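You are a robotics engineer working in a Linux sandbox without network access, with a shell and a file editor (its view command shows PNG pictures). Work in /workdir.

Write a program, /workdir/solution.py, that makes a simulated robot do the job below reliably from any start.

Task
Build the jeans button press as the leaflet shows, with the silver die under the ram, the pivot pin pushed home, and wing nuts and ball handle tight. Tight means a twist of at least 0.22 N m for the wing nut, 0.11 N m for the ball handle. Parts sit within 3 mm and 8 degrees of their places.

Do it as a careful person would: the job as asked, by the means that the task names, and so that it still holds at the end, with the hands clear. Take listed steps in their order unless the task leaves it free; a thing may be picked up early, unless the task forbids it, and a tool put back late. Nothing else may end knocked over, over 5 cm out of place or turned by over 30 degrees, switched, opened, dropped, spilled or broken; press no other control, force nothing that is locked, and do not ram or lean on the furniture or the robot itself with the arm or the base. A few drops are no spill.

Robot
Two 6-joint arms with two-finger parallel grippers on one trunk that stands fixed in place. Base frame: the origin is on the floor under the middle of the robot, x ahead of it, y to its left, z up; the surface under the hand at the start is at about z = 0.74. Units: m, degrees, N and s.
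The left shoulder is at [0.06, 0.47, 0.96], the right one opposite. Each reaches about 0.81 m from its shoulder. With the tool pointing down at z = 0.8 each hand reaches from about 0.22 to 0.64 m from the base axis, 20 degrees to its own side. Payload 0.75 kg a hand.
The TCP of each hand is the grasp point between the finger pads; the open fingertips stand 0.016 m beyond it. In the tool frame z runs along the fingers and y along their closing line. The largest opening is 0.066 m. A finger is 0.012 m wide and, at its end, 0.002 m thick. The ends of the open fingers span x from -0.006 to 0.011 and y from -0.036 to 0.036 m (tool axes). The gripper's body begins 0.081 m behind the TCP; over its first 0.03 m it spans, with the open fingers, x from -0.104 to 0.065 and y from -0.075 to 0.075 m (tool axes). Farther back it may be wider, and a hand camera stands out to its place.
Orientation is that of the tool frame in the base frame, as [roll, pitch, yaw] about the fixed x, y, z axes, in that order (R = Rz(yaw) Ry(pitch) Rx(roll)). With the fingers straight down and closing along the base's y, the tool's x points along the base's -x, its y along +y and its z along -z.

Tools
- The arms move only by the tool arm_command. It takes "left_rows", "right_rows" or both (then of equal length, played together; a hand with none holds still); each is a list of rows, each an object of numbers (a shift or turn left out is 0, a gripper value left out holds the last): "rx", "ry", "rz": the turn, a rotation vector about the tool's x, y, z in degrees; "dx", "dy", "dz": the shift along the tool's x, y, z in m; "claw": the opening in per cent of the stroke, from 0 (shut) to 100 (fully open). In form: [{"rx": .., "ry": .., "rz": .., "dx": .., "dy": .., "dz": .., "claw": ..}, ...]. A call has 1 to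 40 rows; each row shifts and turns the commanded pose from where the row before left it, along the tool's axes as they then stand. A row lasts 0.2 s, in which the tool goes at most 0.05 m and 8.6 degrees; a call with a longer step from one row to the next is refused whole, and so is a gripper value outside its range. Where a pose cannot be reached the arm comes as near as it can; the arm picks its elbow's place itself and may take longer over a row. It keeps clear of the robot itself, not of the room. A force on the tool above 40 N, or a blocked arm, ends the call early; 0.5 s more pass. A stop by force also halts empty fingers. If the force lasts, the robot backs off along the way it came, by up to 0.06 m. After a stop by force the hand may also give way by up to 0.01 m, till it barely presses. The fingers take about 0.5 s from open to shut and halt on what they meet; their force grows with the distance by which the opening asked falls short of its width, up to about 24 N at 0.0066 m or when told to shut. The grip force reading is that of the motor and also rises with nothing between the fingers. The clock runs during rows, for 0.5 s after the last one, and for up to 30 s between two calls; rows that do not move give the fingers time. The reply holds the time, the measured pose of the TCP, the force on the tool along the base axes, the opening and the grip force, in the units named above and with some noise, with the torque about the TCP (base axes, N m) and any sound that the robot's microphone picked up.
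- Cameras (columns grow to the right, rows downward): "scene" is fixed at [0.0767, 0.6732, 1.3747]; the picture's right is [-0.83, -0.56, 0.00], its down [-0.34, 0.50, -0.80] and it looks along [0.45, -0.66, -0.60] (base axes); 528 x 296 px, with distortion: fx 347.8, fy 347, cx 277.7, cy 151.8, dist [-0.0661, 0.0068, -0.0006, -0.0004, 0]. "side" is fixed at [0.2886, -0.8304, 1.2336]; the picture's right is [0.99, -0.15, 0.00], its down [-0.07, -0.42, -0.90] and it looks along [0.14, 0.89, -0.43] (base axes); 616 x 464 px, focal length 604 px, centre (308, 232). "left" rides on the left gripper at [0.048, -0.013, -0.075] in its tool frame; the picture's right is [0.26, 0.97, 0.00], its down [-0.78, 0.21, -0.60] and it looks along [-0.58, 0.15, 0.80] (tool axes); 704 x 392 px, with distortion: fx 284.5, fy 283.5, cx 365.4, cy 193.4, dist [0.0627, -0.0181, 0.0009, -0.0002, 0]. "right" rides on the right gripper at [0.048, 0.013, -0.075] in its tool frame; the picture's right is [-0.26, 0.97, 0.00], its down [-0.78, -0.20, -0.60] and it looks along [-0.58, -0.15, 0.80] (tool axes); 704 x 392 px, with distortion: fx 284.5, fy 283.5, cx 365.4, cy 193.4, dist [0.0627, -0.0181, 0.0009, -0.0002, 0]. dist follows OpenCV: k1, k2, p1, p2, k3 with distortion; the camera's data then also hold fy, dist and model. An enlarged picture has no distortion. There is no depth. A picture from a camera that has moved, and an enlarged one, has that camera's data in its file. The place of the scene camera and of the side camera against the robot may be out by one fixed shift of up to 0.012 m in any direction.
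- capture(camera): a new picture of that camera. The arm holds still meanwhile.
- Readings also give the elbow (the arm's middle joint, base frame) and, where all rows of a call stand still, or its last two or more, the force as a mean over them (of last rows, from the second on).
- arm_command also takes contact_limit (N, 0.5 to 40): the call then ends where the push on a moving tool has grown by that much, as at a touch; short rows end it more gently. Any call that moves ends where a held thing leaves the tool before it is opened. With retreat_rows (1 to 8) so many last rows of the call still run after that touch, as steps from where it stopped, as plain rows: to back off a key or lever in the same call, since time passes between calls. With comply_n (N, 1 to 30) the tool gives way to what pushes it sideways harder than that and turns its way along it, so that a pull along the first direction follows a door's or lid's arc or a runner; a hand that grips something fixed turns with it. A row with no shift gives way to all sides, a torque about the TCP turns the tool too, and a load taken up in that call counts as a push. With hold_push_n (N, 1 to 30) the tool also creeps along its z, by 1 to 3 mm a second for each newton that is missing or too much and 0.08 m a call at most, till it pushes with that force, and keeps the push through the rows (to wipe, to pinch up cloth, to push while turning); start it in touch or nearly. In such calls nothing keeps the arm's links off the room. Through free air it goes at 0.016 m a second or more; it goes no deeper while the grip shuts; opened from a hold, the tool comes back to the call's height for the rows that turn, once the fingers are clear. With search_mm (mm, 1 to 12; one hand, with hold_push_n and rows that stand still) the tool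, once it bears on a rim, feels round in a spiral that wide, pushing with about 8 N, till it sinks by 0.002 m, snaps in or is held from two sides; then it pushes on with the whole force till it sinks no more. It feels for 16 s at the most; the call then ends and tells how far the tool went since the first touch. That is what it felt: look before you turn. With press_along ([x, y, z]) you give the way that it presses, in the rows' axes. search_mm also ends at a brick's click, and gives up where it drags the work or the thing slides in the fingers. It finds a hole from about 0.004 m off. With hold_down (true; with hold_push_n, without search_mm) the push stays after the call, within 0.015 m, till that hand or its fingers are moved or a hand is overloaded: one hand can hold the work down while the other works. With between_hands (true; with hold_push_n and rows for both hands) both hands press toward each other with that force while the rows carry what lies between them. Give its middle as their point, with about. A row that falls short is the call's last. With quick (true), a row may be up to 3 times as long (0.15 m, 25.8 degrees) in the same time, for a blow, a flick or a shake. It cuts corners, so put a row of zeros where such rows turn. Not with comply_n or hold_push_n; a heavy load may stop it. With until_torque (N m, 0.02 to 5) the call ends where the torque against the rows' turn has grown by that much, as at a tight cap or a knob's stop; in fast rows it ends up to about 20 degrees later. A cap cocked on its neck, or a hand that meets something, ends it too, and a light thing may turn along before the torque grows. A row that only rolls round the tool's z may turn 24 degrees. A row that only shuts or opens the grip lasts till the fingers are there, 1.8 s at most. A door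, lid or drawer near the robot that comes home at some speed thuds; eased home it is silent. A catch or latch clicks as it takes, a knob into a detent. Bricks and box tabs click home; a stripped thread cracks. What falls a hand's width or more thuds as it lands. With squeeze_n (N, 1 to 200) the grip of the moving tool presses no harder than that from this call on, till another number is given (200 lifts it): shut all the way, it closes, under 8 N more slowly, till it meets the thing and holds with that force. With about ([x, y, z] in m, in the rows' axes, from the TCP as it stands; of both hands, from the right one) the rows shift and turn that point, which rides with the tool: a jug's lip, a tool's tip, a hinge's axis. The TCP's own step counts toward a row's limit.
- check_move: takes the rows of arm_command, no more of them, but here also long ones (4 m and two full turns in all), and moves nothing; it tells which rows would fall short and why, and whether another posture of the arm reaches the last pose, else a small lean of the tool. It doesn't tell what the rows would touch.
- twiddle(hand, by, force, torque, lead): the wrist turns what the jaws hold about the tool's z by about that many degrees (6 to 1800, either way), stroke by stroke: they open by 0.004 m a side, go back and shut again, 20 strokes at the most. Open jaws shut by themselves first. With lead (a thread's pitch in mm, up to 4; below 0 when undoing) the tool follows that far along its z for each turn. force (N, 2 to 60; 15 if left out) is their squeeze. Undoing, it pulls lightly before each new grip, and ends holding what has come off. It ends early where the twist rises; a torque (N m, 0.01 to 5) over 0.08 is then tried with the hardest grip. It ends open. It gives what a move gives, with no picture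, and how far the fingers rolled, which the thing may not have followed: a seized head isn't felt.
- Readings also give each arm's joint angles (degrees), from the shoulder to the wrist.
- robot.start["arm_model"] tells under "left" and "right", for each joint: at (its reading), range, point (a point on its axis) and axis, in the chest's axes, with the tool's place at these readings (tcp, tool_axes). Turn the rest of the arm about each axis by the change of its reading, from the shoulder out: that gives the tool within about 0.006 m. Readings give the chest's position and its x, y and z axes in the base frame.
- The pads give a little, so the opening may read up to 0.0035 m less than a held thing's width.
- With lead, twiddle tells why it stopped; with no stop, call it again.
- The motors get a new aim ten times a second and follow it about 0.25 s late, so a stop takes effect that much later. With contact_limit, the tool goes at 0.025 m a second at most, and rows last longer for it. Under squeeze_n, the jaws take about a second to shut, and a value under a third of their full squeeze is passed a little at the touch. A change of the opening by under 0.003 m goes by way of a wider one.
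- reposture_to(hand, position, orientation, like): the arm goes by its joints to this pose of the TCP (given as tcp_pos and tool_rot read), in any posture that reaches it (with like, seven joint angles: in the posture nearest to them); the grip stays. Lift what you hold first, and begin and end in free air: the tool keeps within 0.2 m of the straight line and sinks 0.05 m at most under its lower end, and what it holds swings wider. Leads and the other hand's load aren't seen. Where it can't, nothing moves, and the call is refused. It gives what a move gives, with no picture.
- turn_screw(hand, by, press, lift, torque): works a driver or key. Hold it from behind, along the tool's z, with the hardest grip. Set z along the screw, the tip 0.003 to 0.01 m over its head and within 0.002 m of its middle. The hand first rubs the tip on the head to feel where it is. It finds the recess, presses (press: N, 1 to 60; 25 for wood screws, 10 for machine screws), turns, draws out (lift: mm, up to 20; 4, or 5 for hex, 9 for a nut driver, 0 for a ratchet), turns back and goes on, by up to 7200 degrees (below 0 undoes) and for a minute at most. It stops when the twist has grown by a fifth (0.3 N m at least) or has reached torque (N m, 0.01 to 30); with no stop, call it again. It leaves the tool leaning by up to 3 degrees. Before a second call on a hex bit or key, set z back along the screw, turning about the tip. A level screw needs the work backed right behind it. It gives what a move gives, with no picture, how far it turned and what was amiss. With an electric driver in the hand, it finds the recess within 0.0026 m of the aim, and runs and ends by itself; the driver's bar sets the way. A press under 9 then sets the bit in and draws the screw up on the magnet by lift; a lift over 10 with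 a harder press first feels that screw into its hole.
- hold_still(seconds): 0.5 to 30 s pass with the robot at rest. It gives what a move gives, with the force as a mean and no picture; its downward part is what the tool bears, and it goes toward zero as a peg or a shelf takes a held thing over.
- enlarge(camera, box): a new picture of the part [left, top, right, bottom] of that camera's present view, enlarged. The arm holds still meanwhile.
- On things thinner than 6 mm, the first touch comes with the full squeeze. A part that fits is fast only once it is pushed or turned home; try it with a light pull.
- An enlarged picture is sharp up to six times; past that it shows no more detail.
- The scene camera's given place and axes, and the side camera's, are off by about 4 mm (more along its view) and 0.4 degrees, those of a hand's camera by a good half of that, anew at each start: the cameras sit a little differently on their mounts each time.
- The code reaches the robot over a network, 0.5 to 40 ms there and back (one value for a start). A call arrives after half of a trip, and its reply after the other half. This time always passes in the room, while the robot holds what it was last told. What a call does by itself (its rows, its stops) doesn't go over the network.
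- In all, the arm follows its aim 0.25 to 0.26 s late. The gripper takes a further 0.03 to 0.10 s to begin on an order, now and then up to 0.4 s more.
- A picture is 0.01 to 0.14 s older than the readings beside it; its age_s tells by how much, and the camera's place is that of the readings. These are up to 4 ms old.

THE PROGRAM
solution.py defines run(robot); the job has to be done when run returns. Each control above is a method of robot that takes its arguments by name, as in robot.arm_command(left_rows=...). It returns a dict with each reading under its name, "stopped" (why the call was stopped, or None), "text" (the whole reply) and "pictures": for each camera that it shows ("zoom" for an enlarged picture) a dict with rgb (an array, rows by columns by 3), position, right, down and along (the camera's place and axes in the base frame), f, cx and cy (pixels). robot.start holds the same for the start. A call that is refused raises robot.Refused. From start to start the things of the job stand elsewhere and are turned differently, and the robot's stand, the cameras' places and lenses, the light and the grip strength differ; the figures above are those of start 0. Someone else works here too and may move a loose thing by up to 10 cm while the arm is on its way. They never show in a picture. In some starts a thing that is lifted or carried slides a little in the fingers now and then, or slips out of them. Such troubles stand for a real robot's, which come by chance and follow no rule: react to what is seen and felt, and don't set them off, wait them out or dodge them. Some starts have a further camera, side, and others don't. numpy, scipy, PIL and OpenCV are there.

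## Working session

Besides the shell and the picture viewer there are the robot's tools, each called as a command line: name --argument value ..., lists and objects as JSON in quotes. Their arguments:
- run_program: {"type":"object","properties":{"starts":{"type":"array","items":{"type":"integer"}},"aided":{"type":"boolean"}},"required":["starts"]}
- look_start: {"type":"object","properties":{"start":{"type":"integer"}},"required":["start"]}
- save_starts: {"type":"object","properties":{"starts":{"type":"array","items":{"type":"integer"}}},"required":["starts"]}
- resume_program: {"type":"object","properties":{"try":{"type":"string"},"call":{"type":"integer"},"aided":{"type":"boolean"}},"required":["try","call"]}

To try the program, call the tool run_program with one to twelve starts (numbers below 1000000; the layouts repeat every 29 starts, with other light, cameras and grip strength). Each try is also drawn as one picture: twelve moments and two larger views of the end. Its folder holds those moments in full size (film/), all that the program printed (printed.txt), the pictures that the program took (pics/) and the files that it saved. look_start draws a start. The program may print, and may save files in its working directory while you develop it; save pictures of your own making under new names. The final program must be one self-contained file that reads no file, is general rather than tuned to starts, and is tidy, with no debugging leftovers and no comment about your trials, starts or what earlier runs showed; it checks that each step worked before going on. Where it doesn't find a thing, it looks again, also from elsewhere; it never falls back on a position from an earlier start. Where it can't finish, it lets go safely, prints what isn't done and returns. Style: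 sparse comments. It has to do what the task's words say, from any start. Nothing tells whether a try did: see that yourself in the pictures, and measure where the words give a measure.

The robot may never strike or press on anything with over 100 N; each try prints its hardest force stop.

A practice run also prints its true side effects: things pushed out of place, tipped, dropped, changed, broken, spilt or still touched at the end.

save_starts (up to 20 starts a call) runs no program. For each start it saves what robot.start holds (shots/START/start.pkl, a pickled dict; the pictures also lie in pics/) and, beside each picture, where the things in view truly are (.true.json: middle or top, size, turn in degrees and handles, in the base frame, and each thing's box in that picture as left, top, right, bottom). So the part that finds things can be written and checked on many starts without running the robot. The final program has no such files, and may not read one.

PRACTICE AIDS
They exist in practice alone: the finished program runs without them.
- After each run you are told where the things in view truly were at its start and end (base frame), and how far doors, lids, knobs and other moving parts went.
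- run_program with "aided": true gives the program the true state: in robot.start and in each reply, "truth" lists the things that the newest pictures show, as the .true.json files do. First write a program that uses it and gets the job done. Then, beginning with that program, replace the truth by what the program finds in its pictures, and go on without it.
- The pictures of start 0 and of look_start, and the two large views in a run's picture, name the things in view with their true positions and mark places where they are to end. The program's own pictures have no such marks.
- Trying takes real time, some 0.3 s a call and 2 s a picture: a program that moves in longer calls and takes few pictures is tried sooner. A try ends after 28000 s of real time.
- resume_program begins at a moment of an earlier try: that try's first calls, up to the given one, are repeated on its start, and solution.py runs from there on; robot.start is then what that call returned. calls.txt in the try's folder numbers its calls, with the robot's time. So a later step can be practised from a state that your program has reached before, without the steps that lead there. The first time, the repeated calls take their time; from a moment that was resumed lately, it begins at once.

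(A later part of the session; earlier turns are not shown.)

```bash
cd /workdir; cat src/plan.py
```

```text
class Hold:
    """One way to have a part in the fingers; G is the part's pose in the tool's frame."""

    def __init__(self, arm, kind, grip, pitch, flip, lean=0.0):
        centre, axis, width, depth, self.price = grip
        y = unit(axis)
        z = rot(y * pitch) @ ((0, 1, 0) if y[2] else -UP)
        R = np.column_stack([np.cross(y * flip, z), y * flip, z]) @ rot([lean, 0, 0])
        self.G = inv(pose(R, (centre - R @ (3.2, 0, 16.5 - depth + 7 * abs(lean))) / 1000))
        self.arm, self.kind, self.grip, self.pitch, self.flip, self.lean = arm, kind, grip, pitch, flip, lean
        self.centre, self.width = np.divide(centre, 1000), width / 1000
        self.corners = np.vstack([fingers(round(width) + 6).corners, palm(-arm.sign).corners])

    def resembles(self, other):
        return (self.arm, self.grip, self.flip) == (other.arm, other.grip, other.flip) and abs(self.pitch - other.pitch) < 15 * DEG

    def fits(self):
        own, shut = apply(self.G, SHAPES[self.kind].skin), fingers(round(self.width * 1000) + 3)
        return min(shape.gap(own + (0, 0, back)).min() for shape in (shut, palm(-self.arm.sign)) for back in (0, 0.01, 0.025)) > 0

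    def entry(self):
        """How far back the fingers are clear of the part."""
        own = apply(self.G, SHAPES[self.kind].skin)
        return max(0.04, 0.028 - own[np.abs(own[:, :2]).max(1) < 0.04, 2].min())


def holds(arm, kind):
    pitches = range(-170 if kind in ('frame', 'lever') else 0, 181, 10)
    return [Hold(arm, kind, grip, pitch * DEG, flip) for grip in GRIPS[kind] for pitch in pitches for flip in (1, -1)]


def strain(arm, T, near=None):
    """How awkward one pose or many are for fine work; about 1 near a limit."""
    q, stretch, spare = arm.solve(T, near)
    bend, rise = np.abs(q[..., 4]), T[..., 2, 2]
    cost = ((np.maximum(np.maximum(stretch - 0.54, 0.27 - stretch), 0) / 0.045) ** 2 + (np.maximum(30 * DEG - bend, 0) / (18 * DEG)) ** 2
            + (np.maximum(14 * DEG - spare, 0) / (10 * DEG)) ** 2 + 0.5 * (1 + rise) + 0.05 * q[..., 3] ** 2)
    return np.where((bend < 5 * DEG) | (spare < 1 * DEG) | (stretch > 0.595) | (stretch < 0.16) | (rise > 0.2), np.inf, cost)


class Stance:
    """The arm with a hold on a part that lies at P: it comes along its fingers and leaves by rise, or the other way round."""

    def __init__(self, hold, P, rise, slack):
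        self.hold, self.P, self.rise, self.opening = hold, P, rise, hold.width + 2 * slack
        self.T = P @ inv(hold.G)
        self.entry, self.lifted = shifted(self.T, -self.T[:3, 2] * hold.entry), shifted(self.T, rise)
        self.q = hold.arm.solve(self.T)[0]
        self.q_entry, self.q_lifted = (hold.arm.ik(T, self.q) for T in (self.entry, self.lifted))
        self.q_over = self.q_lifted
        if hold.kind == 'frame' and self.q_lifted is not None:
            self.q_lifted, self.q_over = (hold.arm.turned_to(self.q[:3] - (0, lean, rise[2] / Chain.FORE - 1.2 * lean), self.T[:3, :3], self.q)
                                          for lean in (0, 2 * DEG))

    def widen(self, lying):
        """Opens the fingers so far that they pass a part that lies askew; False if they cannot."""
        own = apply(inv(self.T) @ lying, SHAPES[self.hold.kind].skin)
        while self.opening < STROKE - 0.002:
            if min(fingers(round(self.opening * 1000)).gap(own + (0, 0, back)).min() for back in (0, 0.008, 0.02)) > 0.003:
                return True
            self.opening += 0.003
        return False

    def price(self, space):
        """What narrow gaps and an awkward way in or out cost."""
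        hold = self.hold
        if not hold.fits or any(q is None or np.abs(q - self.q).max() > 0.8 for q in (self.q_entry, self.q_lifted, self.q_over)):
            return math.inf
        gap = space.forearm(self.q)
        for T, opening in ((self.T, self.opening), (self.T, hold.width), (self.entry, self.opening),
                           (between(self.T, self.entry, 0.4), self.opening), (self.lifted, hold.width)):
            gap = min(gap, space.gap(T, opening))
            if gap < 0.0003:
                return math.inf
        toil = max(hold.arm.toil(self.q, (hold.kind, hold.G)) - 0.92, 0)
        return 1.5 * (max(0.006 - gap, 0) / 0.005) ** 2 + 0.3 * min(float(strain(hold.arm, self.lifted, self.q)), 10) + 4 * toil


class Station:
    """A place where a part is picked up or put down: the poses that will do, and the cost of each hold on each."""

    def __init__(self, P, rise, spins, slack, price=0.0, seat=None):
        self.P, self.rise, self.slack, self.price, self.seat = P, np.asarray(rise, float), slack, price, seat
        self.poses = [P @ pose(rot_z(2 * math.pi * k / spins)) for k in range(spins)]
        self.prices, self.plain = [0.0] * spins, spins
        self.stances = {}

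    def loosen(self, askew=False):
        """Adds grips that are a little high; with askew also those that turn the lever as the fingers shut."""
        for height in (0.0015, 0.003):
            self.poses += [shifted(P, UP * height) for P in self.poses[:self.plain]]
            self.prices += [0.8 + 500 * height] * self.plain
        centre = apply(self.P, np.divide(GRIPS['lever'][0][0], 1000))
        for yaw, roll, height in itertools.product((0, -15, 15, -25, 25, -35, 35, -45, 45) * askew, (0, -8, 8, -16, 16, -24, 24), (0, 2)):
            P = turned(turned(self.P, centre, self.P[:3, 0] * roll * DEG), centre, UP * yaw * DEG)
            self.poses.append(shifted(P, UP * (height + abs(roll) / 10) / 1000))
            self.prices.append(1 + (yaw / 25) ** 2 + (roll / 14) ** 2 + height)
        return self

    def rate(self, grips, spaces):
        self.spaces, self.costs = spaces, []
        for arm, group in itertools.groupby(grips, lambda hold: hold.arm):
            group = list(group)
            T = np.array(self.poses)[None] @ np.array([inv(hold.G) for hold in group])[:, None]
            cost = strain(arm, T) + np.array([hold.price for hold in group])[:, None] + self.prices
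            lowest = (T[..., 2, :3] @ np.array([hold.corners.T for hold in group])).min(-1) + T[..., 2, 3]
            cost[lowest < spaces[arm].scene.level(self.P[:3, 3])] = np.inf
            if self.seat:
                ray = T[..., :3, :3] @ unit((0, 0, 0.012) - arm.lens[:3, 3])
                cost += 0.8 * (1 - np.abs(ray @ unit(self.rise)))
            self.costs.append(cost)
        self.costs = np.vstack(self.costs)
        return self

    def check(self, grips, h):
        """Checks the cheapest pose for a hold against the room; returns its stance if that had been done before."""
        k, hold = int(self.costs[h].argmin()), grips[h]
        if (h, k) in self.stances:
            return self.stances[h, k]
        space = self.spaces[hold.arm]
        stance = self.stances[h, k] = Stance(hold, self.poses[k], self.rise, self.slack)
        if k >= 3 * self.plain and not (stance.widen(self.P) and space.gap_of(SHAPES[hold.kind], stance.P, False) > 0.004):
            self.costs[h, k] = math.inf
        else:
            self.costs[h, k] += stance.price(space)
        if self.seat and self.costs[h, k] < math.inf:
            self.costs[h, k] += self.seat(stance, space)
        return None


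def cheapest_chain(stations, grips, fewest, most):
    """The cost of the best way from the first station to the last in so many legs, and its first pick and put."""
    least = np.array([station.costs.min(1) for station in stations])
    prices, last = np.array([station.price for station in stations]), len(stations) - 1
    no_first_put, no_pick = np.zeros(least.shape), np.zeros(least.shape)

    @functools.lru_cache(None)
    def linked(source, goal, h):
        hold, ends = grips[h], (stations[source].check(grips, h).q_lifted, stations[goal].check(grips, h).q_over)
        return hold.kind != 'frame' or stations[source].spaces[hold.arm].carry(*ends, hold, hold.G) is not None

    while True:
        spent, layers = np.r_[0, np.full(last, np.inf)], []
        for legs in range(1, most + 1):
            picked = spent[:, None] + least + no_pick
            put = picked.min(0) + least + prices[:, None] + (no_first_put if legs == 1 else 0)
            layers.append((put[last].min() if legs >= fewest else math.inf, picked.argmin(0), put.argmin(1)))
            spent = np.r_[np.inf, put[1:last].min(1), np.inf]
        count = int(np.argmin([layer[0] for layer in layers]))
        if layers[count][0] == math.inf:
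            return math.inf, None, None
        chain, k = [], last
        for _, source, hold in layers[count::-1]:
            chain.insert(0, (source[hold[k]], k, hold[k]))
            k = chain[0][0]
        ends = [(last, chain[-1][2])] + [(k, h) for *both, h in chain for k in both]
        unchecked = next(((k, h) for k, h in ends if stations[k].check(grips, h) is None), None)
        if unchecked:
            least[unchecked] = stations[unchecked[0]].costs[unchecked[1]].min()
            continue
        source, goal, h = next((leg for leg in chain[::-1] if not linked(*leg)), (None,) * 3)
        if source is None:
            return (layers[count][0], *(stations[k].check(grips, chain[0][2]) for k in chain[0][:2]))
        (no_pick[source] if source else no_first_put[goal])[h] = math.inf


def free_stations(scene, kind, space):
    """Stations on free parts of the board at which a part can be put down to be gripped anew."""
    shape, found = SHAPES[kind], []
    taken = cKDTree(space.points[:, :2])
    for way, price in PAUSES[kind]:
        count = 1 if way == (0, 0) and kind not in SPINS else 18
        for yaw in np.arange(count) * 2 * math.pi / count:
            P = scene.rest(kind, way, yaw, scene.board.T[:3, 3])
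            foot = apply(P, shape.skin)[:, :2]
            foot = foot[np.unique(np.round(foot / 0.008), axis=0, return_index=True)[1]]
            for xs, ys in itertools.product(*CELLS):
                places = np.array(list(itertools.product(xs, ys))) / 100
                room = np.minimum(taken.query(foot + places[:, None], distance_upper_bound=0.05)[0].min(1), 0.05)
                room[np.any(np.abs(foot + places[:, None] - scene.board.T[:2, 3]) > (0.205, 0.335), (1, 2))] = 0
                if room.max() > 0.014:
                    station = Station(shifted(P, (*places[room.argmax()], 0)), UP * LIFT, SPINS.get(kind, 12 if count > 1 else 24),
                                      0.005, 2.5 + price + 0.012 / room.max())
                    found.append(station.loosen() if price > 2 else station)
    return found


def plan_transfer(scene, arms, part, goal, coming=None):
    """The first pick and put on a part's way to the goal station, and whether that put is the last.

    With coming, the points of what is yet to be built: the move that gets the part out from behind it, or None if it can stay.
    """
    points = scene.points(part)
    now = {arm: Space(scene, arm, points) for arm in arms}
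    later = now if coming is None else {arm: Space(scene, arm, np.vstack([points, coming])) for arm in arms}
    grips = [hold for arm in arms for hold in holds(arm, part.kind)]
    for hold in grips:
        hold.price += 1.2 * sum(hold.resembles(other) for other in part.failed)

    def start(spaces):
        return Station(part.T, UP * LIFT, SPINS.get(part.kind, 24), 0.005).loosen(part.kind == 'lever').rate(grips, spaces)

    first = start(later)
    cost, pick, put = cheapest_chain([first, goal.rate(grips, later)], grips, 1, 1)
    if cost > 5.5:
        pauses = [station.rate(grips, later) for station in free_stations(scene, part.kind, later[arms[0]])]
        cost, pick, put = cheapest_chain([first] + pauses + [goal], grips, 1, 3)
        if coming is not None:
            sooner, pick, put = cheapest_chain([start(now)] + pauses + [goal], grips, 2, 3)
            note('stage?', part.kind, cost, sooner)
            if sooner < cost - 0.2:
                return pick, put, False
    if coming is not None:
        return None
    if pick is None:
        raise Setback('no way to grip the ' + part.kind)
    note('plan', part.kind, pick.hold.arm.side, pick.hold.grip[:2], round(pick.hold.pitch / DEG), pick.hold.flip, cost, put in goal.stances.values())
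    return pick, put, put in goal.stances.values()


def plan_put(scene, part, hold):
    """A stance at which a held part can be put down out of the way."""
    spaces = {hold.arm: Space(scene, hold.arm, scene.points(part))}
    stations = [station.rate([hold], spaces) for station in free_stations(scene, part.kind, spaces[hold.arm])]
    while True:
        station = min(stations, key=lambda station: station.costs.min() + station.price, default=None)
        if station is None or station.costs.min() == math.inf:
            raise Setback('no place to put the %s down' % part.kind)
        stance = station.check([hold], 0)
        if stance:
            return stance


ARC = 6 * DEG
SLACK = 0.012
LEANS = (0, -12, 12, -24, 24)
BLADE, CRANK = TIP - (0, 0, 0.0035), 0.0135
TURNING = {'wing nut': ((0, 0, 11), Y, 14, 7.5, 0), 'ball': GRIPS['ball'][0]}


def arc(space, T, q, S, opening, steps, margin=0.003):
    """Joint waypoints that take the tool from T clockwise round the z axis of S as far as there is room."""
    path = []
    for k in range(1, steps + 1):
        U = turned(T, S[:3, 3], -S[:3, 2] * k * ARC)
        before, q = q, space.arm.ik(U, q, 0.59)
        if q is None or np.abs(q - before).max() > 0.4 or abs(q[4]) < 14 * DEG or min(space.gap(U, opening), space.forearm(q)) < margin:
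            break
        path.append(q)
    return path


class Orbit:
    """An arc round a screw's axis along which an arm can turn the part with one hold: from the spin high down to low."""

    def __init__(self, hold, high, path, price):
        self.hold, self.high, self.low, self.path, self.price = hold, high, high - ARC * (len(path) - 1), path, price

    def pose(self, S, spin):
        return S @ pose(rot_z(spin)) @ inv(self.hold.G)

    def joints(self, S, spin):
        return self.hold.arm.solve(self.pose(S, spin), self.path[int(np.clip((self.high - spin) / ARC, 0, len(self.path) - 1))])[0]

    def way(self, S, start, end, skew=np.zeros(3)):
        shares = np.linspace(0, 1, 2 + int(abs(end - start) / ARC))[1:]
        return [self.joints(shifted(S, skew * share), start + (end - start) * share) for share in shares]

    def stroke(self, wings):
        """Where a stroke on wings at this spin begins, and how far it turns them: the fingers' edges bear on them from 25 degrees on."""
        first = self.high - (self.high - wings - 5 * DEG) % math.pi
        start, ahead = max(((min(spin - 15 * DEG, self.high), spin - 5 * DEG) for spin in (first, first + math.pi)),
                           key=lambda option: option[1] - self.low - 9 * (option[1] - option[0] > 24 * DEG))
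        return start, ahead - 25 * DEG - self.low


def above(spaces, S):
    return [Space(space.scene, space.arm, space.points[space.points[:, 2] > S[2, 3] + 0.009]) for space in spaces]


def orbits(spaces, kind, S):
    found = []
    leans = LEANS if kind == 'wing nut' else (0,)
    for space, pitch, flip, lean in itertools.product(above(spaces, S), (0, 6, 12, 18, 24, 30, 37, 45, 55), (1, -1), leans):
        hold = Hold(space.arm, kind, TURNING[kind], pitch * DEG, flip, lean * DEG)
        poses = np.array([S @ pose(rot_z(-k * ARC)) @ inv(hold.G) for k in range(60)])
        cost, (q, stretch, spare) = strain(space.arm, poses), space.arm.solve(poses)
        _, far, left = space.arm.solve(poses @ pose(None, (0, 0, -0.035)))
        cost[(stretch > 0.587) | (far > 0.594) | (np.minimum(spare, left) < 4 * DEG)] = np.inf
        cost += [c < 4 and 4 * max(1.4 - 200 * min(space.gap(T, hold.width + SLACK), space.forearm(j)), 0) ** 2 for c, T, j in zip(cost, poses, q)]
        for limit in (1.5, 4):
            linked = (np.abs(q - np.roll(q, -1, 0)).max(1) < 0.3) & (cost < limit) & np.roll(cost < limit, -1)
            for first in np.flatnonzero(linked & ~np.roll(linked, 1)):
                k = (first + np.arange(min(np.argmin(np.roll(linked, -first)), 50) + 1)) % 60
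                if len(k) > 4:
                    found.append(Orbit(hold, -first * ARC, q[k], cost[k].mean() + 0.3 * cost[k].max() + 0.03 * max(pitch - 24, 0) + (lean / 20) ** 2))
    if not found:
        raise Setback('no way to turn the ' + kind)
    return found


def plan_flick(spaces, S):
    """An arm and its pose at which the shut fingertips stand over the hub of a wing nut that is home, with room to circle."""
    options = []
    for space, tilt, yaw, roll in itertools.product(above(spaces, S), range(0, 46, 9), (0, -25, 25, -50, 50), range(0, 360, 20)):
        out = S[:3, 3] - space.arm.chain.shoulder
        R = tool_axes(math.atan2(out[1], out[0]) + yaw * DEG, tilt * DEG, roll * DEG)
        lowest = ((fingers(0).corners - BLADE) @ R[2]).min()
        T = pose(R, S[:3, 3] + UP * (0.0095 - lowest) - R @ BLADE)
        options.append([float(strain(space.arm, shifted(T, UP * 0.005))) + (tilt / 40) ** 2 - 100 * lowest, False, space, T])
    while True:
        option = min(options, key=lambda option: option[0])
        cost, checked, space, T = option
        if cost == math.inf:
            raise Setback('no way to spin the wing nut')
        if checked:
            return space.arm, T
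        gap = min(space.gap(shifted(T, rot_z(k * math.pi / 4)[:, 0] * CRANK + UP * rise), 0) for k in range(8) for rise in (0, 0.03))
        option[:2] = cost + max(1 - gap / 0.009, 0) ** 2 * 3 if min(gap, space.forearm(space.arm.solve(T)[0])) > 0.002 else math.inf, True


def plan_pinch(spaces, frame):
    """An arm and a pose, in the frame's axes, whose fingers span the head of the pin, when home, and the far cheek beside its tip."""
    options = []
    for space, pitch, flip in itertools.product(spaces, range(-90, 91, 10), (1, -1)):
        out = rot_y(pitch * DEG) @ UP
        y = unit(5 * out + (0, 46, 0)) * flip
        z = -unit(out - y * (out @ y))
        R = np.column_stack([np.cross(y, z), y, z])
        local = pose(R, ((28, -9.5, 158.2) + 3.5 * out - R @ (3.2, 0, 16.5)) / 1000)
        T = frame @ local
        q = space.arm.ik(shifted(T, -T[:3, 2] * 0.04), space.arm.solve(T)[0])
        if q is not None and min(space.gap(T, STROKE), space.forearm(q)) > 0.001:
            options.append((float(strain(space.arm, T)), space.arm, local, q))
    if min([math.inf] + [option[0] for option in options]) == math.inf:
        raise Setback('no way to push the pin')
    return min(options, key=lambda option: option[0])[1:]
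```

```bash
cd /workdir; cat src/find.py src/devlog.py
```

```text
TINTS = {'frame': 'green', 'lever': 'red'}
HUES = {'ball': 'dark', 'black die': 'black', 'brass die': 'brass', 'pin': 'brass'}
CORES = {'washer': (0, 0, 1), 'wing nut': (0, 0, 5), 'ram': (0, 0, 80), 'pin': (0, 0, 41), 'ball': (0, 0, 21)}
AREA = (0.22, 0.52)


def over(value, low, high):
    return np.clip((value - low) / (high - low), 0, 1)


def tints(rgb, grey):
    """How surely each pixel has each of the colours that tell things apart."""
    rgb = rgb.astype(np.float32) / grey
    level = rgb.mean(-1)
    r, g, b = np.moveaxis(rgb, -1, 0) / (level + 0.05)
    red = over(r - g, 0.7, 1.0)
    return {'green': over(np.minimum(g - r, 2 * (g - b)), 0.08, 0.2), 'red': red, 'brass': over(g - b, 0.55, 0.8) * (1 - red),
            'orange': over(r - b, 0.3, 0.7) * (1 - red), 'grey': 1 - over(np.abs(r - b), 0.12, 0.25),
            'black': 1 - over(level, 0.4, 0.55), 'dark': 1 - over(level, 0.65, 0.85)}


def tint_maps(views, tint):
    return [(view, cv2.GaussianBlur(tints(view.rgb, view.grey)[tint], (0, 0), 1.5), (view.rgb.max(2) > 45) & ~covered(view, view.blockers))
            for view in views]


def covered(view, things):
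    """The pixels behind which these things lie."""
    mask = np.zeros((view.h, view.w), np.uint8)
    for shape, T, _ in things:
        for solid in shape.solids:
            C = apply(inv(view.T) @ T, solid.corners)
            C = np.vstack([C[:, None] + (C - C[:, None]) * k / 8 for k in range(8)]).reshape(-1, 3) if C[:, 2].min() < 0.01 else C
            px = view.pixels(C[C[:, 2] >= 0.01])
            if len(px) > 2:
                cv2.fillConvexPoly(mask, cv2.convexHull(np.clip(px, -2e4, 2e4).astype(np.int32)), 1)
    return cv2.dilate(mask, np.ones((9, 9), np.uint8)) > 0


def shown(maps, P):
    """The mean of the maps over the views that show these points, and the number of those views."""
    total, seen = np.zeros(P.shape[:-1]), np.zeros(P.shape[:-1])
    for view, values, valid in maps:
        px = view.project(P)
        u, v = np.moveaxis(np.clip(np.round(px), 0, (view.w - 1, view.h - 1)).astype(int), -1, 0)
        valid = view.inside(px) & valid[v, u]
        total, seen = total + values[v, u] * valid, seen + valid
    return total / (seen + 0.2), seen


def vote(maps, inner, outer, places, yaws):
    """The place and turn at which the inner points show the maps' colour and the outer points do not."""
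    shares = np.array([shown(maps, places[:, None] + np.vstack([inner, outer]) @ rot_z(yaw).T)[0] for yaw in yaws])
    score = shares[..., :len(inner)].mean(2) - shares[..., len(inner):].mean(2)
    turn, place = np.unravel_index(score.argmax(), score.shape)
    return places[place], yaws[turn], score.max()


def border(x, y, z=0.0):
    """Points round a rectangle with these half sides."""
    return np.array([(x * a, y * b, z) for t in np.linspace(-1, 1, 9) for a, b in ((t, 1), (t, -1), (1, t), (-1, t))])


def spot_base(views):
    """Roughly where the base lies."""
    maps = tint_maps(views, 'orange')
    inner, outer = lattice((0, 0), (0.11, 0.044), 0.022, 0.02), np.vstack([border(0.145, 0.075, 0.01), border(0.17, 0.1)])
    place, yaw, score = vote(maps, inner, outer, lattice((0.48, 0), (0.16, 0.3), 0.02), np.radians(range(-180, 0, 30)))
    if score < 0.1:
        raise Setback('the base is not to be seen')
    inner = np.vstack([inner, border(0.122, 0.052, 0.002), border(0.122, 0.052, 0.02)])
    place, yaw, _ = vote(maps, inner, outer, lattice(place, 0.036, 0.004), yaw + np.radians(range(-15, 16, 3)))
    return pose(rot_z(yaw), place)


def find_base(views):
    fits, rough = [], spot_base(views)
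    for x, y in ((0, 0), (0, 12), (0, -12), (14, 0), (-14, 0)):
        for turn in (0, math.pi):
            T = fit_shape(views, SHAPES['base'], at(rough, x, y, 0, rot_z(turn)), leeway((8, 8, 0.1), (0.02, 0.02, 4)), 0.01)[0]
            fits.append(fit_shape(views, SHAPES['base'], T, leeway((3, 3, 0.1), (0.02, 0.02, 2)), 0.003))
        T, share, _ = max(fits, key=lambda fit: fit[1])
        note('base', T[:3, 3] * 1e3, (T - rough)[:3, 3] * 1e3, [round(f[1], 2) for f in fits])
        if share > 0.6:
            break
    if share < 0.42:
        raise Setback('the base is not to be seen')
    return T


def find_board(views, near):
    """The board, whose middle lies on a grid line one way and between two the other way."""
    places = lattice((np.round(near[:2] / GRID) + (0.5, 0)) * GRID, 0.12, GRID)
    return pose(None, vote(tint_maps(views, 'grey'), border(0.2, 0.33), border(0.22, 0.35, TABLE_Z - BOARD_Z), places, [0])[0])


def find_tinted(scene, views, part):
    """The pose of the frame or the lever, found by its colour, or None."""
    maps = tint_maps(views, TINTS[part.kind])
    cells = scene.lattice(scene.board.T[:2, 3], AREA, 0.006) + UP * 0.008
    cells = cells[shown(maps, cells)[0] > 0.65]
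    if len(cells) < 8:
        return None
    maps = [entry for entry in maps if entry[0].inside(entry[0].project(cells), -60).any()]
    views = [entry[0] for entry in maps]
    fits, blockers = [], [(other.shape, other.T, -0.0002) for other in scene.things(part)]
    for way in RESTS[part.kind]:
        lying = shifted(scene.rest(part.kind, way, 0, (0, 0), False), -UP * scene.support(np.zeros(3)))
        skin = apply(lying, part.shape.skin)
        inner, outer = skin[::len(skin) // 50], border(*(np.abs(skin[:, :2]).max(0) + 0.012))
        middle, heading, _ = vote(maps, inner, outer, scene.lattice(np.median(cells, 0), 0.06, 0.012), np.radians(range(0, 360, 12)))
        for turn in (0, math.pi):
            place, yaw, _ = vote(maps, inner, outer, scene.lattice(middle, 0.012, 0.003), heading + turn + np.radians(range(-9, 10, 3)))
            T = scene.rest(part.kind, way, yaw, place)
            for shift, reach in ((5, 0.01), (3, 0.005), (1.5, 0.002)):
                T, share, _ = fit_shape(views, part.shape, T, leeway((shift, shift, 0.6 * shift), 0.5 * shift), reach, blockers, 200)
            fits.append((share * shown(maps, apply(T, part.shape.skin[::9]))[0].mean() ** 2, share, T))
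        note(part.kind, way, [np.round(f[:2], 2) * 100 for f in fits[-2:]])
        if max(fit[0] for fit in fits) > 0.5 or max(fit[1] for fit in fits) > 0.68:
            break
    _, share, T = max(fits, key=lambda fit: fit[0])
    return T if share > 0.4 else None


def gradients(view):
    """The picture's colour gradient as a tensor, so that its strength across any direction can be read off."""
    img = view.blurred(1.0)
    gx, gy = (cv2.Sobel(img, -1, *order, ksize=3) / 8 for order in ((1, 0), (0, 1)))
    return np.dstack([(gx * gx).sum(2), (gx * gy).sum(2), (gy * gy).sum(2)]) / (img.mean(2, keepdims=True) / 120 + 0.15)


def edge_maps(view):
    """For eight directions: how clear an edge runs across that direction at or near each pixel."""
    xx, xy, yy = np.moveaxis(gradients(view), -1, 0)
    maps = []
    for angle in np.arange(8) * math.pi / 8:
        c, s = math.cos(angle), math.sin(angle)
        across = np.maximum(c * c * xx + 2 * c * s * xy + s * s * yy, 0)
        clear = across / (across + 60 + 8 * np.abs(xx + yy - across))
        maps.append(cv2.GaussianBlur(cv2.dilate(clear, np.ones((4, 4), np.uint8)), (0, 0), 1.5))
    return np.array(maps)


def clutter(scene, view):
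    """How thickly edges of more than one direction lie that belong to nothing known, and where that can be told."""
    plain = copy.copy(view)
    plain.rgb, plain._blurred = cv2.morphologyEx(view.rgb, cv2.MORPH_OPEN, np.ones((3, 3), np.uint8)), {}
    tensor = gradients(plain)
    power = tensor[..., 0] + tensor[..., 2] + 1e-6
    flat = [scene.board, scene.base, scene.holders] + [scene.frame] * scene.frame.built
    hidden = covered(view, view.blockers + [(part.shape, part.T, 0) for part in scene.things(*flat)])
    known = hidden.astype(np.uint8)
    for part in flat:
        for u, v in edge_points(view, part.shape, part.T, (), 900)[1].astype(int):
            cv2.circle(known, (u, v), 4, 1, -1)
    weight = over(np.sqrt(power), 4, 11) * (known == 0) / power
    xx, xy, yy = np.moveaxis(cv2.GaussianBlur(tensor * weight[..., None], (0, 0), 9), -1, 0)
    return xx + yy - np.hypot(xx - yy, 2 * xy), ~hidden


def clutter_spots(scene, views, heights):
    """Places at which the views agree that something unknown lies at these heights."""
    maps, spots = [(view, *clutter(scene, view)) for view in views], []
    cells = scene.lattice(scene.board.T[:2, 3], AREA, 0.004)
    for height in heights:
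        level = shown(maps, cells + UP * height)[0].reshape(len(np.unique(cells[:, 0])), -1).astype(np.float32)
        peaks = np.flatnonzero((level == cv2.dilate(level, np.ones((7, 7), np.uint8))) & (level > 0.02))
        spots += [(cells[k], height) for k in peaks[np.argsort(-level.flat[peaks])][:24]]
    return spots


class Search:
    """Finds small parts in enlarged pictures: their outlines are tried, in each way they can rest, wherever something lies."""

    def __init__(self, scene, views):
        self.scene, self.views = scene, views
        self.edges = functools.lru_cache(None)(edge_maps)
        self.colours = {tint: [(view, values, ~covered(view, view.blockers)) for view, values, _ in tint_maps(views, tint)] for tint in set(HUES.values())}

    def facing(self, point):
        """The views that show this point best."""
        things = [(part.shape, part.T, 0) for part in self.scene.things()]
        clear = [view for view in self.views if view.inside(view.project(point), 6) and not any(
            shape.hides(apply(inv(T), [point]), apply(inv(T), view.T[:3, 3]))[0] for shape, T, _ in view.blockers + things)]
        return sorted(clear, key=lambda view: np.linalg.norm(view.T[:3, 3] - point) + 0.1 * (not view.inside(view.project(point), 35)))[:4]

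    def colour(self, tint, P, views):
        return shown([entry for entry in self.colours[tint] if entry[0] in views], P)[0].mean()

    def suits(self, kind, T, views):
        """Whether the colours there are those of the part."""
        core = apply(T, np.add(CORES.get(kind, (0, 0, 17)), lattice((0, 0), 3, 3, (-3, 3))) / 1000)
        if kind in HUES:
            return self.colour(HUES[kind], core, views) > 0.42
        return (self.colour('black', core, views) < 0.75 or kind == 'spring') and (self.colour('brass', core, views) < 0.4 or kind == 'washer')

    def sweep(self, kind, way, spot, views):
        """The best match of the outline near the spot, and its pose."""
        shape, best = SHAPES[kind], (0, None)
        span = 0 if max(way) % 180 == 0 and kind != 'wing nut' else math.pi * (1 if max(way) % 180 == 0 or kind == 'spring' else 2)
        lying = self.scene.rest(kind, way, 0, spot, False)
        half = np.maximum(np.ptp(apply(lying, shape.corners), axis=0)[:2] / 2 + 0.002, 0.012)
        shifts = lattice((0, 0), half, 0.0025, 0)
        for yaw in np.arange(0, span + 1e-6, 0.0042 / half.max()):
            T, moves, total, count = turned(lying, spot, UP * yaw), shifts @ rot_z(yaw).T, 0, 25
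            moves[:, 2] = self.scene.support(spot + moves) - spot[2]
            for view in views:
                P, _, normal = edge_points(view, shape, T, (), 50)
                px = np.clip(np.round(view.project(P + moves[:, None])), 0, (view.w - 1, view.h - 1)).astype(int)
                sector = np.round(np.arctan2(normal[:, 1], normal[:, 0]) * 8 / math.pi).astype(int) % 8
                total, count = total + self.edges(view)[sector, px[..., 1], px[..., 0]].sum(1), count + len(P)
            if total.max() / count > best[0]:
                best = total.max() / count, shifted(T, moves[total.argmax()])
        return best

    def rate(self, kind, T):
        """Fits a part there; returns how much speaks for it, the share of its edges found, and its pose."""
        shape = SHAPES[kind]
        centre = apply(T, shape.middle)
        views = self.facing(centre + UP * 0.004)
        blockers = [(part.shape, part.T, 0.001 if part.shape.radius < 0.06 else -0.0002) for part in self.scene.things()]
        if not views or any(other.gap(apply(inv(U) @ T, shape.skin)).min() < -0.002 for other, U, _ in blockers):
            return -1, 0, T
        tilt = 1.5 if kind in ('ram', 'pin') else 0.5
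        T, share, count = fit_shape(views, shape, T, leeway((2, 2, 0.5), (tilt, tilt, 8)), 0.003, blockers, 120)
        return (share * count / (count + 20) - 0.3) * shape.radius ** 0.3 * 3 if self.suits(kind, T, views) else -1, share, T

    def matches(self, spot, height, kinds):
        """What may lie at this spot, or stand there with its top at that height."""
        views, near = self.facing(spot + UP * height)[:3], lattice(spot, 0.012, 0.004, spot[2] + height)
        tinted = {tint: self.colour(tint, near, views) > 0.04 for tint in self.colours}
        found = [(*self.sweep(kind, way, spot, views), kind) for kind in kinds for way in RESTS[kind]
                 if views and tinted.get(HUES.get(kind), True) and (kind == 'ram' and way[1] != 86) == (height > 0.05)]
        found = sorted((m for m in found if m[0] > 0.25 and self.suits(m[2], m[1], views)), key=lambda m: -m[0])
        stash(spot=(spot, height, 0, [(m[2], m[0]) for m in found]))
        return [(*self.rate(kind, T), kind) for _, T, kind in found[:6]]

    def find(self, parts):
        """Gives as many of these parts as can be found their poses, the surest first."""
        options, tried = [], []
        for heights, least in (((0.008,), 0.27), ((0.008, 0.08), 0.22), ((0.008, 0.08), 0.14)):
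            kinds = {part.kind for part in parts if part.T is None}
            for spot, height in clutter_spots(self.scene, self.views, heights) if kinds else ():
                if all(np.linalg.norm(spot + UP * height - other) > 0.006 for other in tried):
                    tried.append(spot + UP * height)
                    options += self.matches(spot, height, kinds)
            while max([0] + [option[0] for option in options]) > least:
                options.sort(key=lambda option: option[0])
                before, _, T, kind = options.pop()
                part = next((part for part in parts if part.kind == kind and part.T is None), None)
                score, share, T = self.rate(kind, T) if part else (0, 0, T)
                if score < before - 0.03:
                    options.append((score, share, T, kind))
                else:
                    part.T, part.score = T, score
                    note('found', kind, part.centre * 1e3, score, share, [(o[3], round(o[0], 2)) for o in options[::-1] if np.linalg.norm(apply(o[2], SHAPES[o[3]].middle) - part.centre) < 0.03][:4])


import pickle as _pk, time as _tm, traceback as _tb
_LOG = []


def note(*a):
    _LOG.append(f'[{ROBOT.n}] ' + ' '.join(np.array2string(x, precision=1, suppress_small=True, max_line_width=200) if isinstance(x, np.ndarray) else f'{x:.3g}' if isinstance(x, float) else str(x) for x in a))


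_STASH = []


def stash(**k):
    _STASH.append(dict(k, n=ROBOT.n))


_seen0 = Arm._seen
def _seen1(self, picture):
    v = _seen0(self, picture); v.n = ROBOT.n
    return v
Arm._seen = _seen1

NAMES = {'press base': 'base', 'press frame': 'frame', 'button die': 'silver die', 'rivet die': 'brass die', 'eyelet die': 'black die', 'return spring': 'spring', 'press ram': 'ram', 'press lever': 'lever', 'pivot pin': 'pin', 'ball handle': 'ball', 'washer': 'washer', 'wing nut': 'wing nut'}


def tell(*kinds):
    """true places relative to the base, in the frame's axes (mm)"""
    b = ROBOT.known.get('press base')
    if not b: return
    for t in ROBOT.truth or []:
        if NAMES.get(t['name']) in kinds and np.abs(np.subtract(t['centre'], b['centre'])[:2] / (.06, .13)).max() < 1:
            d = (np.array(t['centre']) - b['centre']) * 1e3
            d = rot_z(-np.radians(b['yaw'])) @ d - (5, 13, 1)
            note('   TRUE', NAMES[t['name']], d, 'yaw', t['yaw'] - b['yaw'], 'tilt', t.get('tilt'), '| base', np.array(b['centre']) * 1e3, b['yaw'])


def checkpoint(b, name):
    S = dict(n=ROBOT.n, arms=[{k: v for k, v in a.__dict__.items() if k not in ('robot', 'chain', 'held', 'hold')} for a in b.arms],
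             held=[a.held and (b.scene.parts.index(a.held[0]), a.held[1], (a.hold.kind, a.hold.grip, a.hold.pitch, a.hold.flip)) for a in b.arms],
             parts=[{k: v for k, v in p.__dict__.items() if k != 'shape'} for p in [b.scene.board, b.scene.holders, b.scene.base] + b.scene.parts],
             start=ROBOT.start0, known=ROBOT.known)
    _pk.dump(S, open(f'state_{name}.pkl', 'wb')); note('checkpoint', name)


def restore(robot, path):
    S = _pk.load(open(path, 'rb')); now = robot.start
    robot.start = robot.start0 = S['start']; robot.known = S['known']; robot.n = S['n']
    b = Builder(robot)
    for a, d, h in zip(b.arms, S['arms'], S['held']):
        a.__dict__.update(d); a.held = h and (b.scene.parts[h[0]], h[1]); a.hold = h and Hold(a, *h[2])
    for p, d in zip([b.scene.board, b.scene.holders, b.scene.base] + b.scene.parts, S['parts']): p.__dict__.update(d)
    return b


class Logged:
    def __init__(self, robot):
        self._r = robot; self.start = self.start0 = robot.start; self.Refused = robot.Refused; self.log = []; self.n = 0
        self.log.append((0, 'start', {}, self._slim(robot.start))); self.truth = robot.start.get('truth'); self.clock = 0
        self.known = {t['name']: t for t in self.truth or []}; self.all = list(self.truth or []); self.last = None
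    def _slim(self, r):
        o = {k: v for k, v in r.items() if k != 'pictures'}
        o['pictures'] = {k: {a: b for a, b in p.items() if a != 'rgb'} for k, p in r.get('pictures', {}).items()}
        return o
    def __getattr__(self, name):
        f = getattr(self._r, name)
        def call(**kw):
            r = f(**kw)
            self.n += 1
            self.log.append((self.n, name, kw, self._slim(r)))
            if 'truth' in r and r.get('pictures'):
                self.truth = r['truth']; self.known.update({t['name']: t for t in self.truth}); self.all += self.truth
            self.clock = r.get('clock', self.clock)
            if 'left_force' in r: self.last = r
            extra = [l for l in r['text'].split('\n') if l and not l.startswith(('clock', 'left_', 'right_', 'chest', 'left j', 'right j', 'truth'))] if 'clock' in r else []
            if extra or r.get('stopped'): note('   >>', name, r.get('stopped'), ' | '.join(extra)[:400])
            return r
        return call
    def save(self):
        _pk.dump(self.log, open('log.pkl', 'wb')); _pk.dump(_STASH, open('stash.pkl', 'wb')); open('notes.txt', 'w').write('\n'.join(_LOG) + '\n')


def run(robot):
    global ROBOT
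    ROBOT = Logged(robot)
    try: main(ROBOT)
    except Exception: note(_tb.format_exc()); print(_tb.format_exc()[-600:])
    finally:
        note('cpu', _tm.process_time(), 'clock', ROBOT.clock); ROBOT.save()
```

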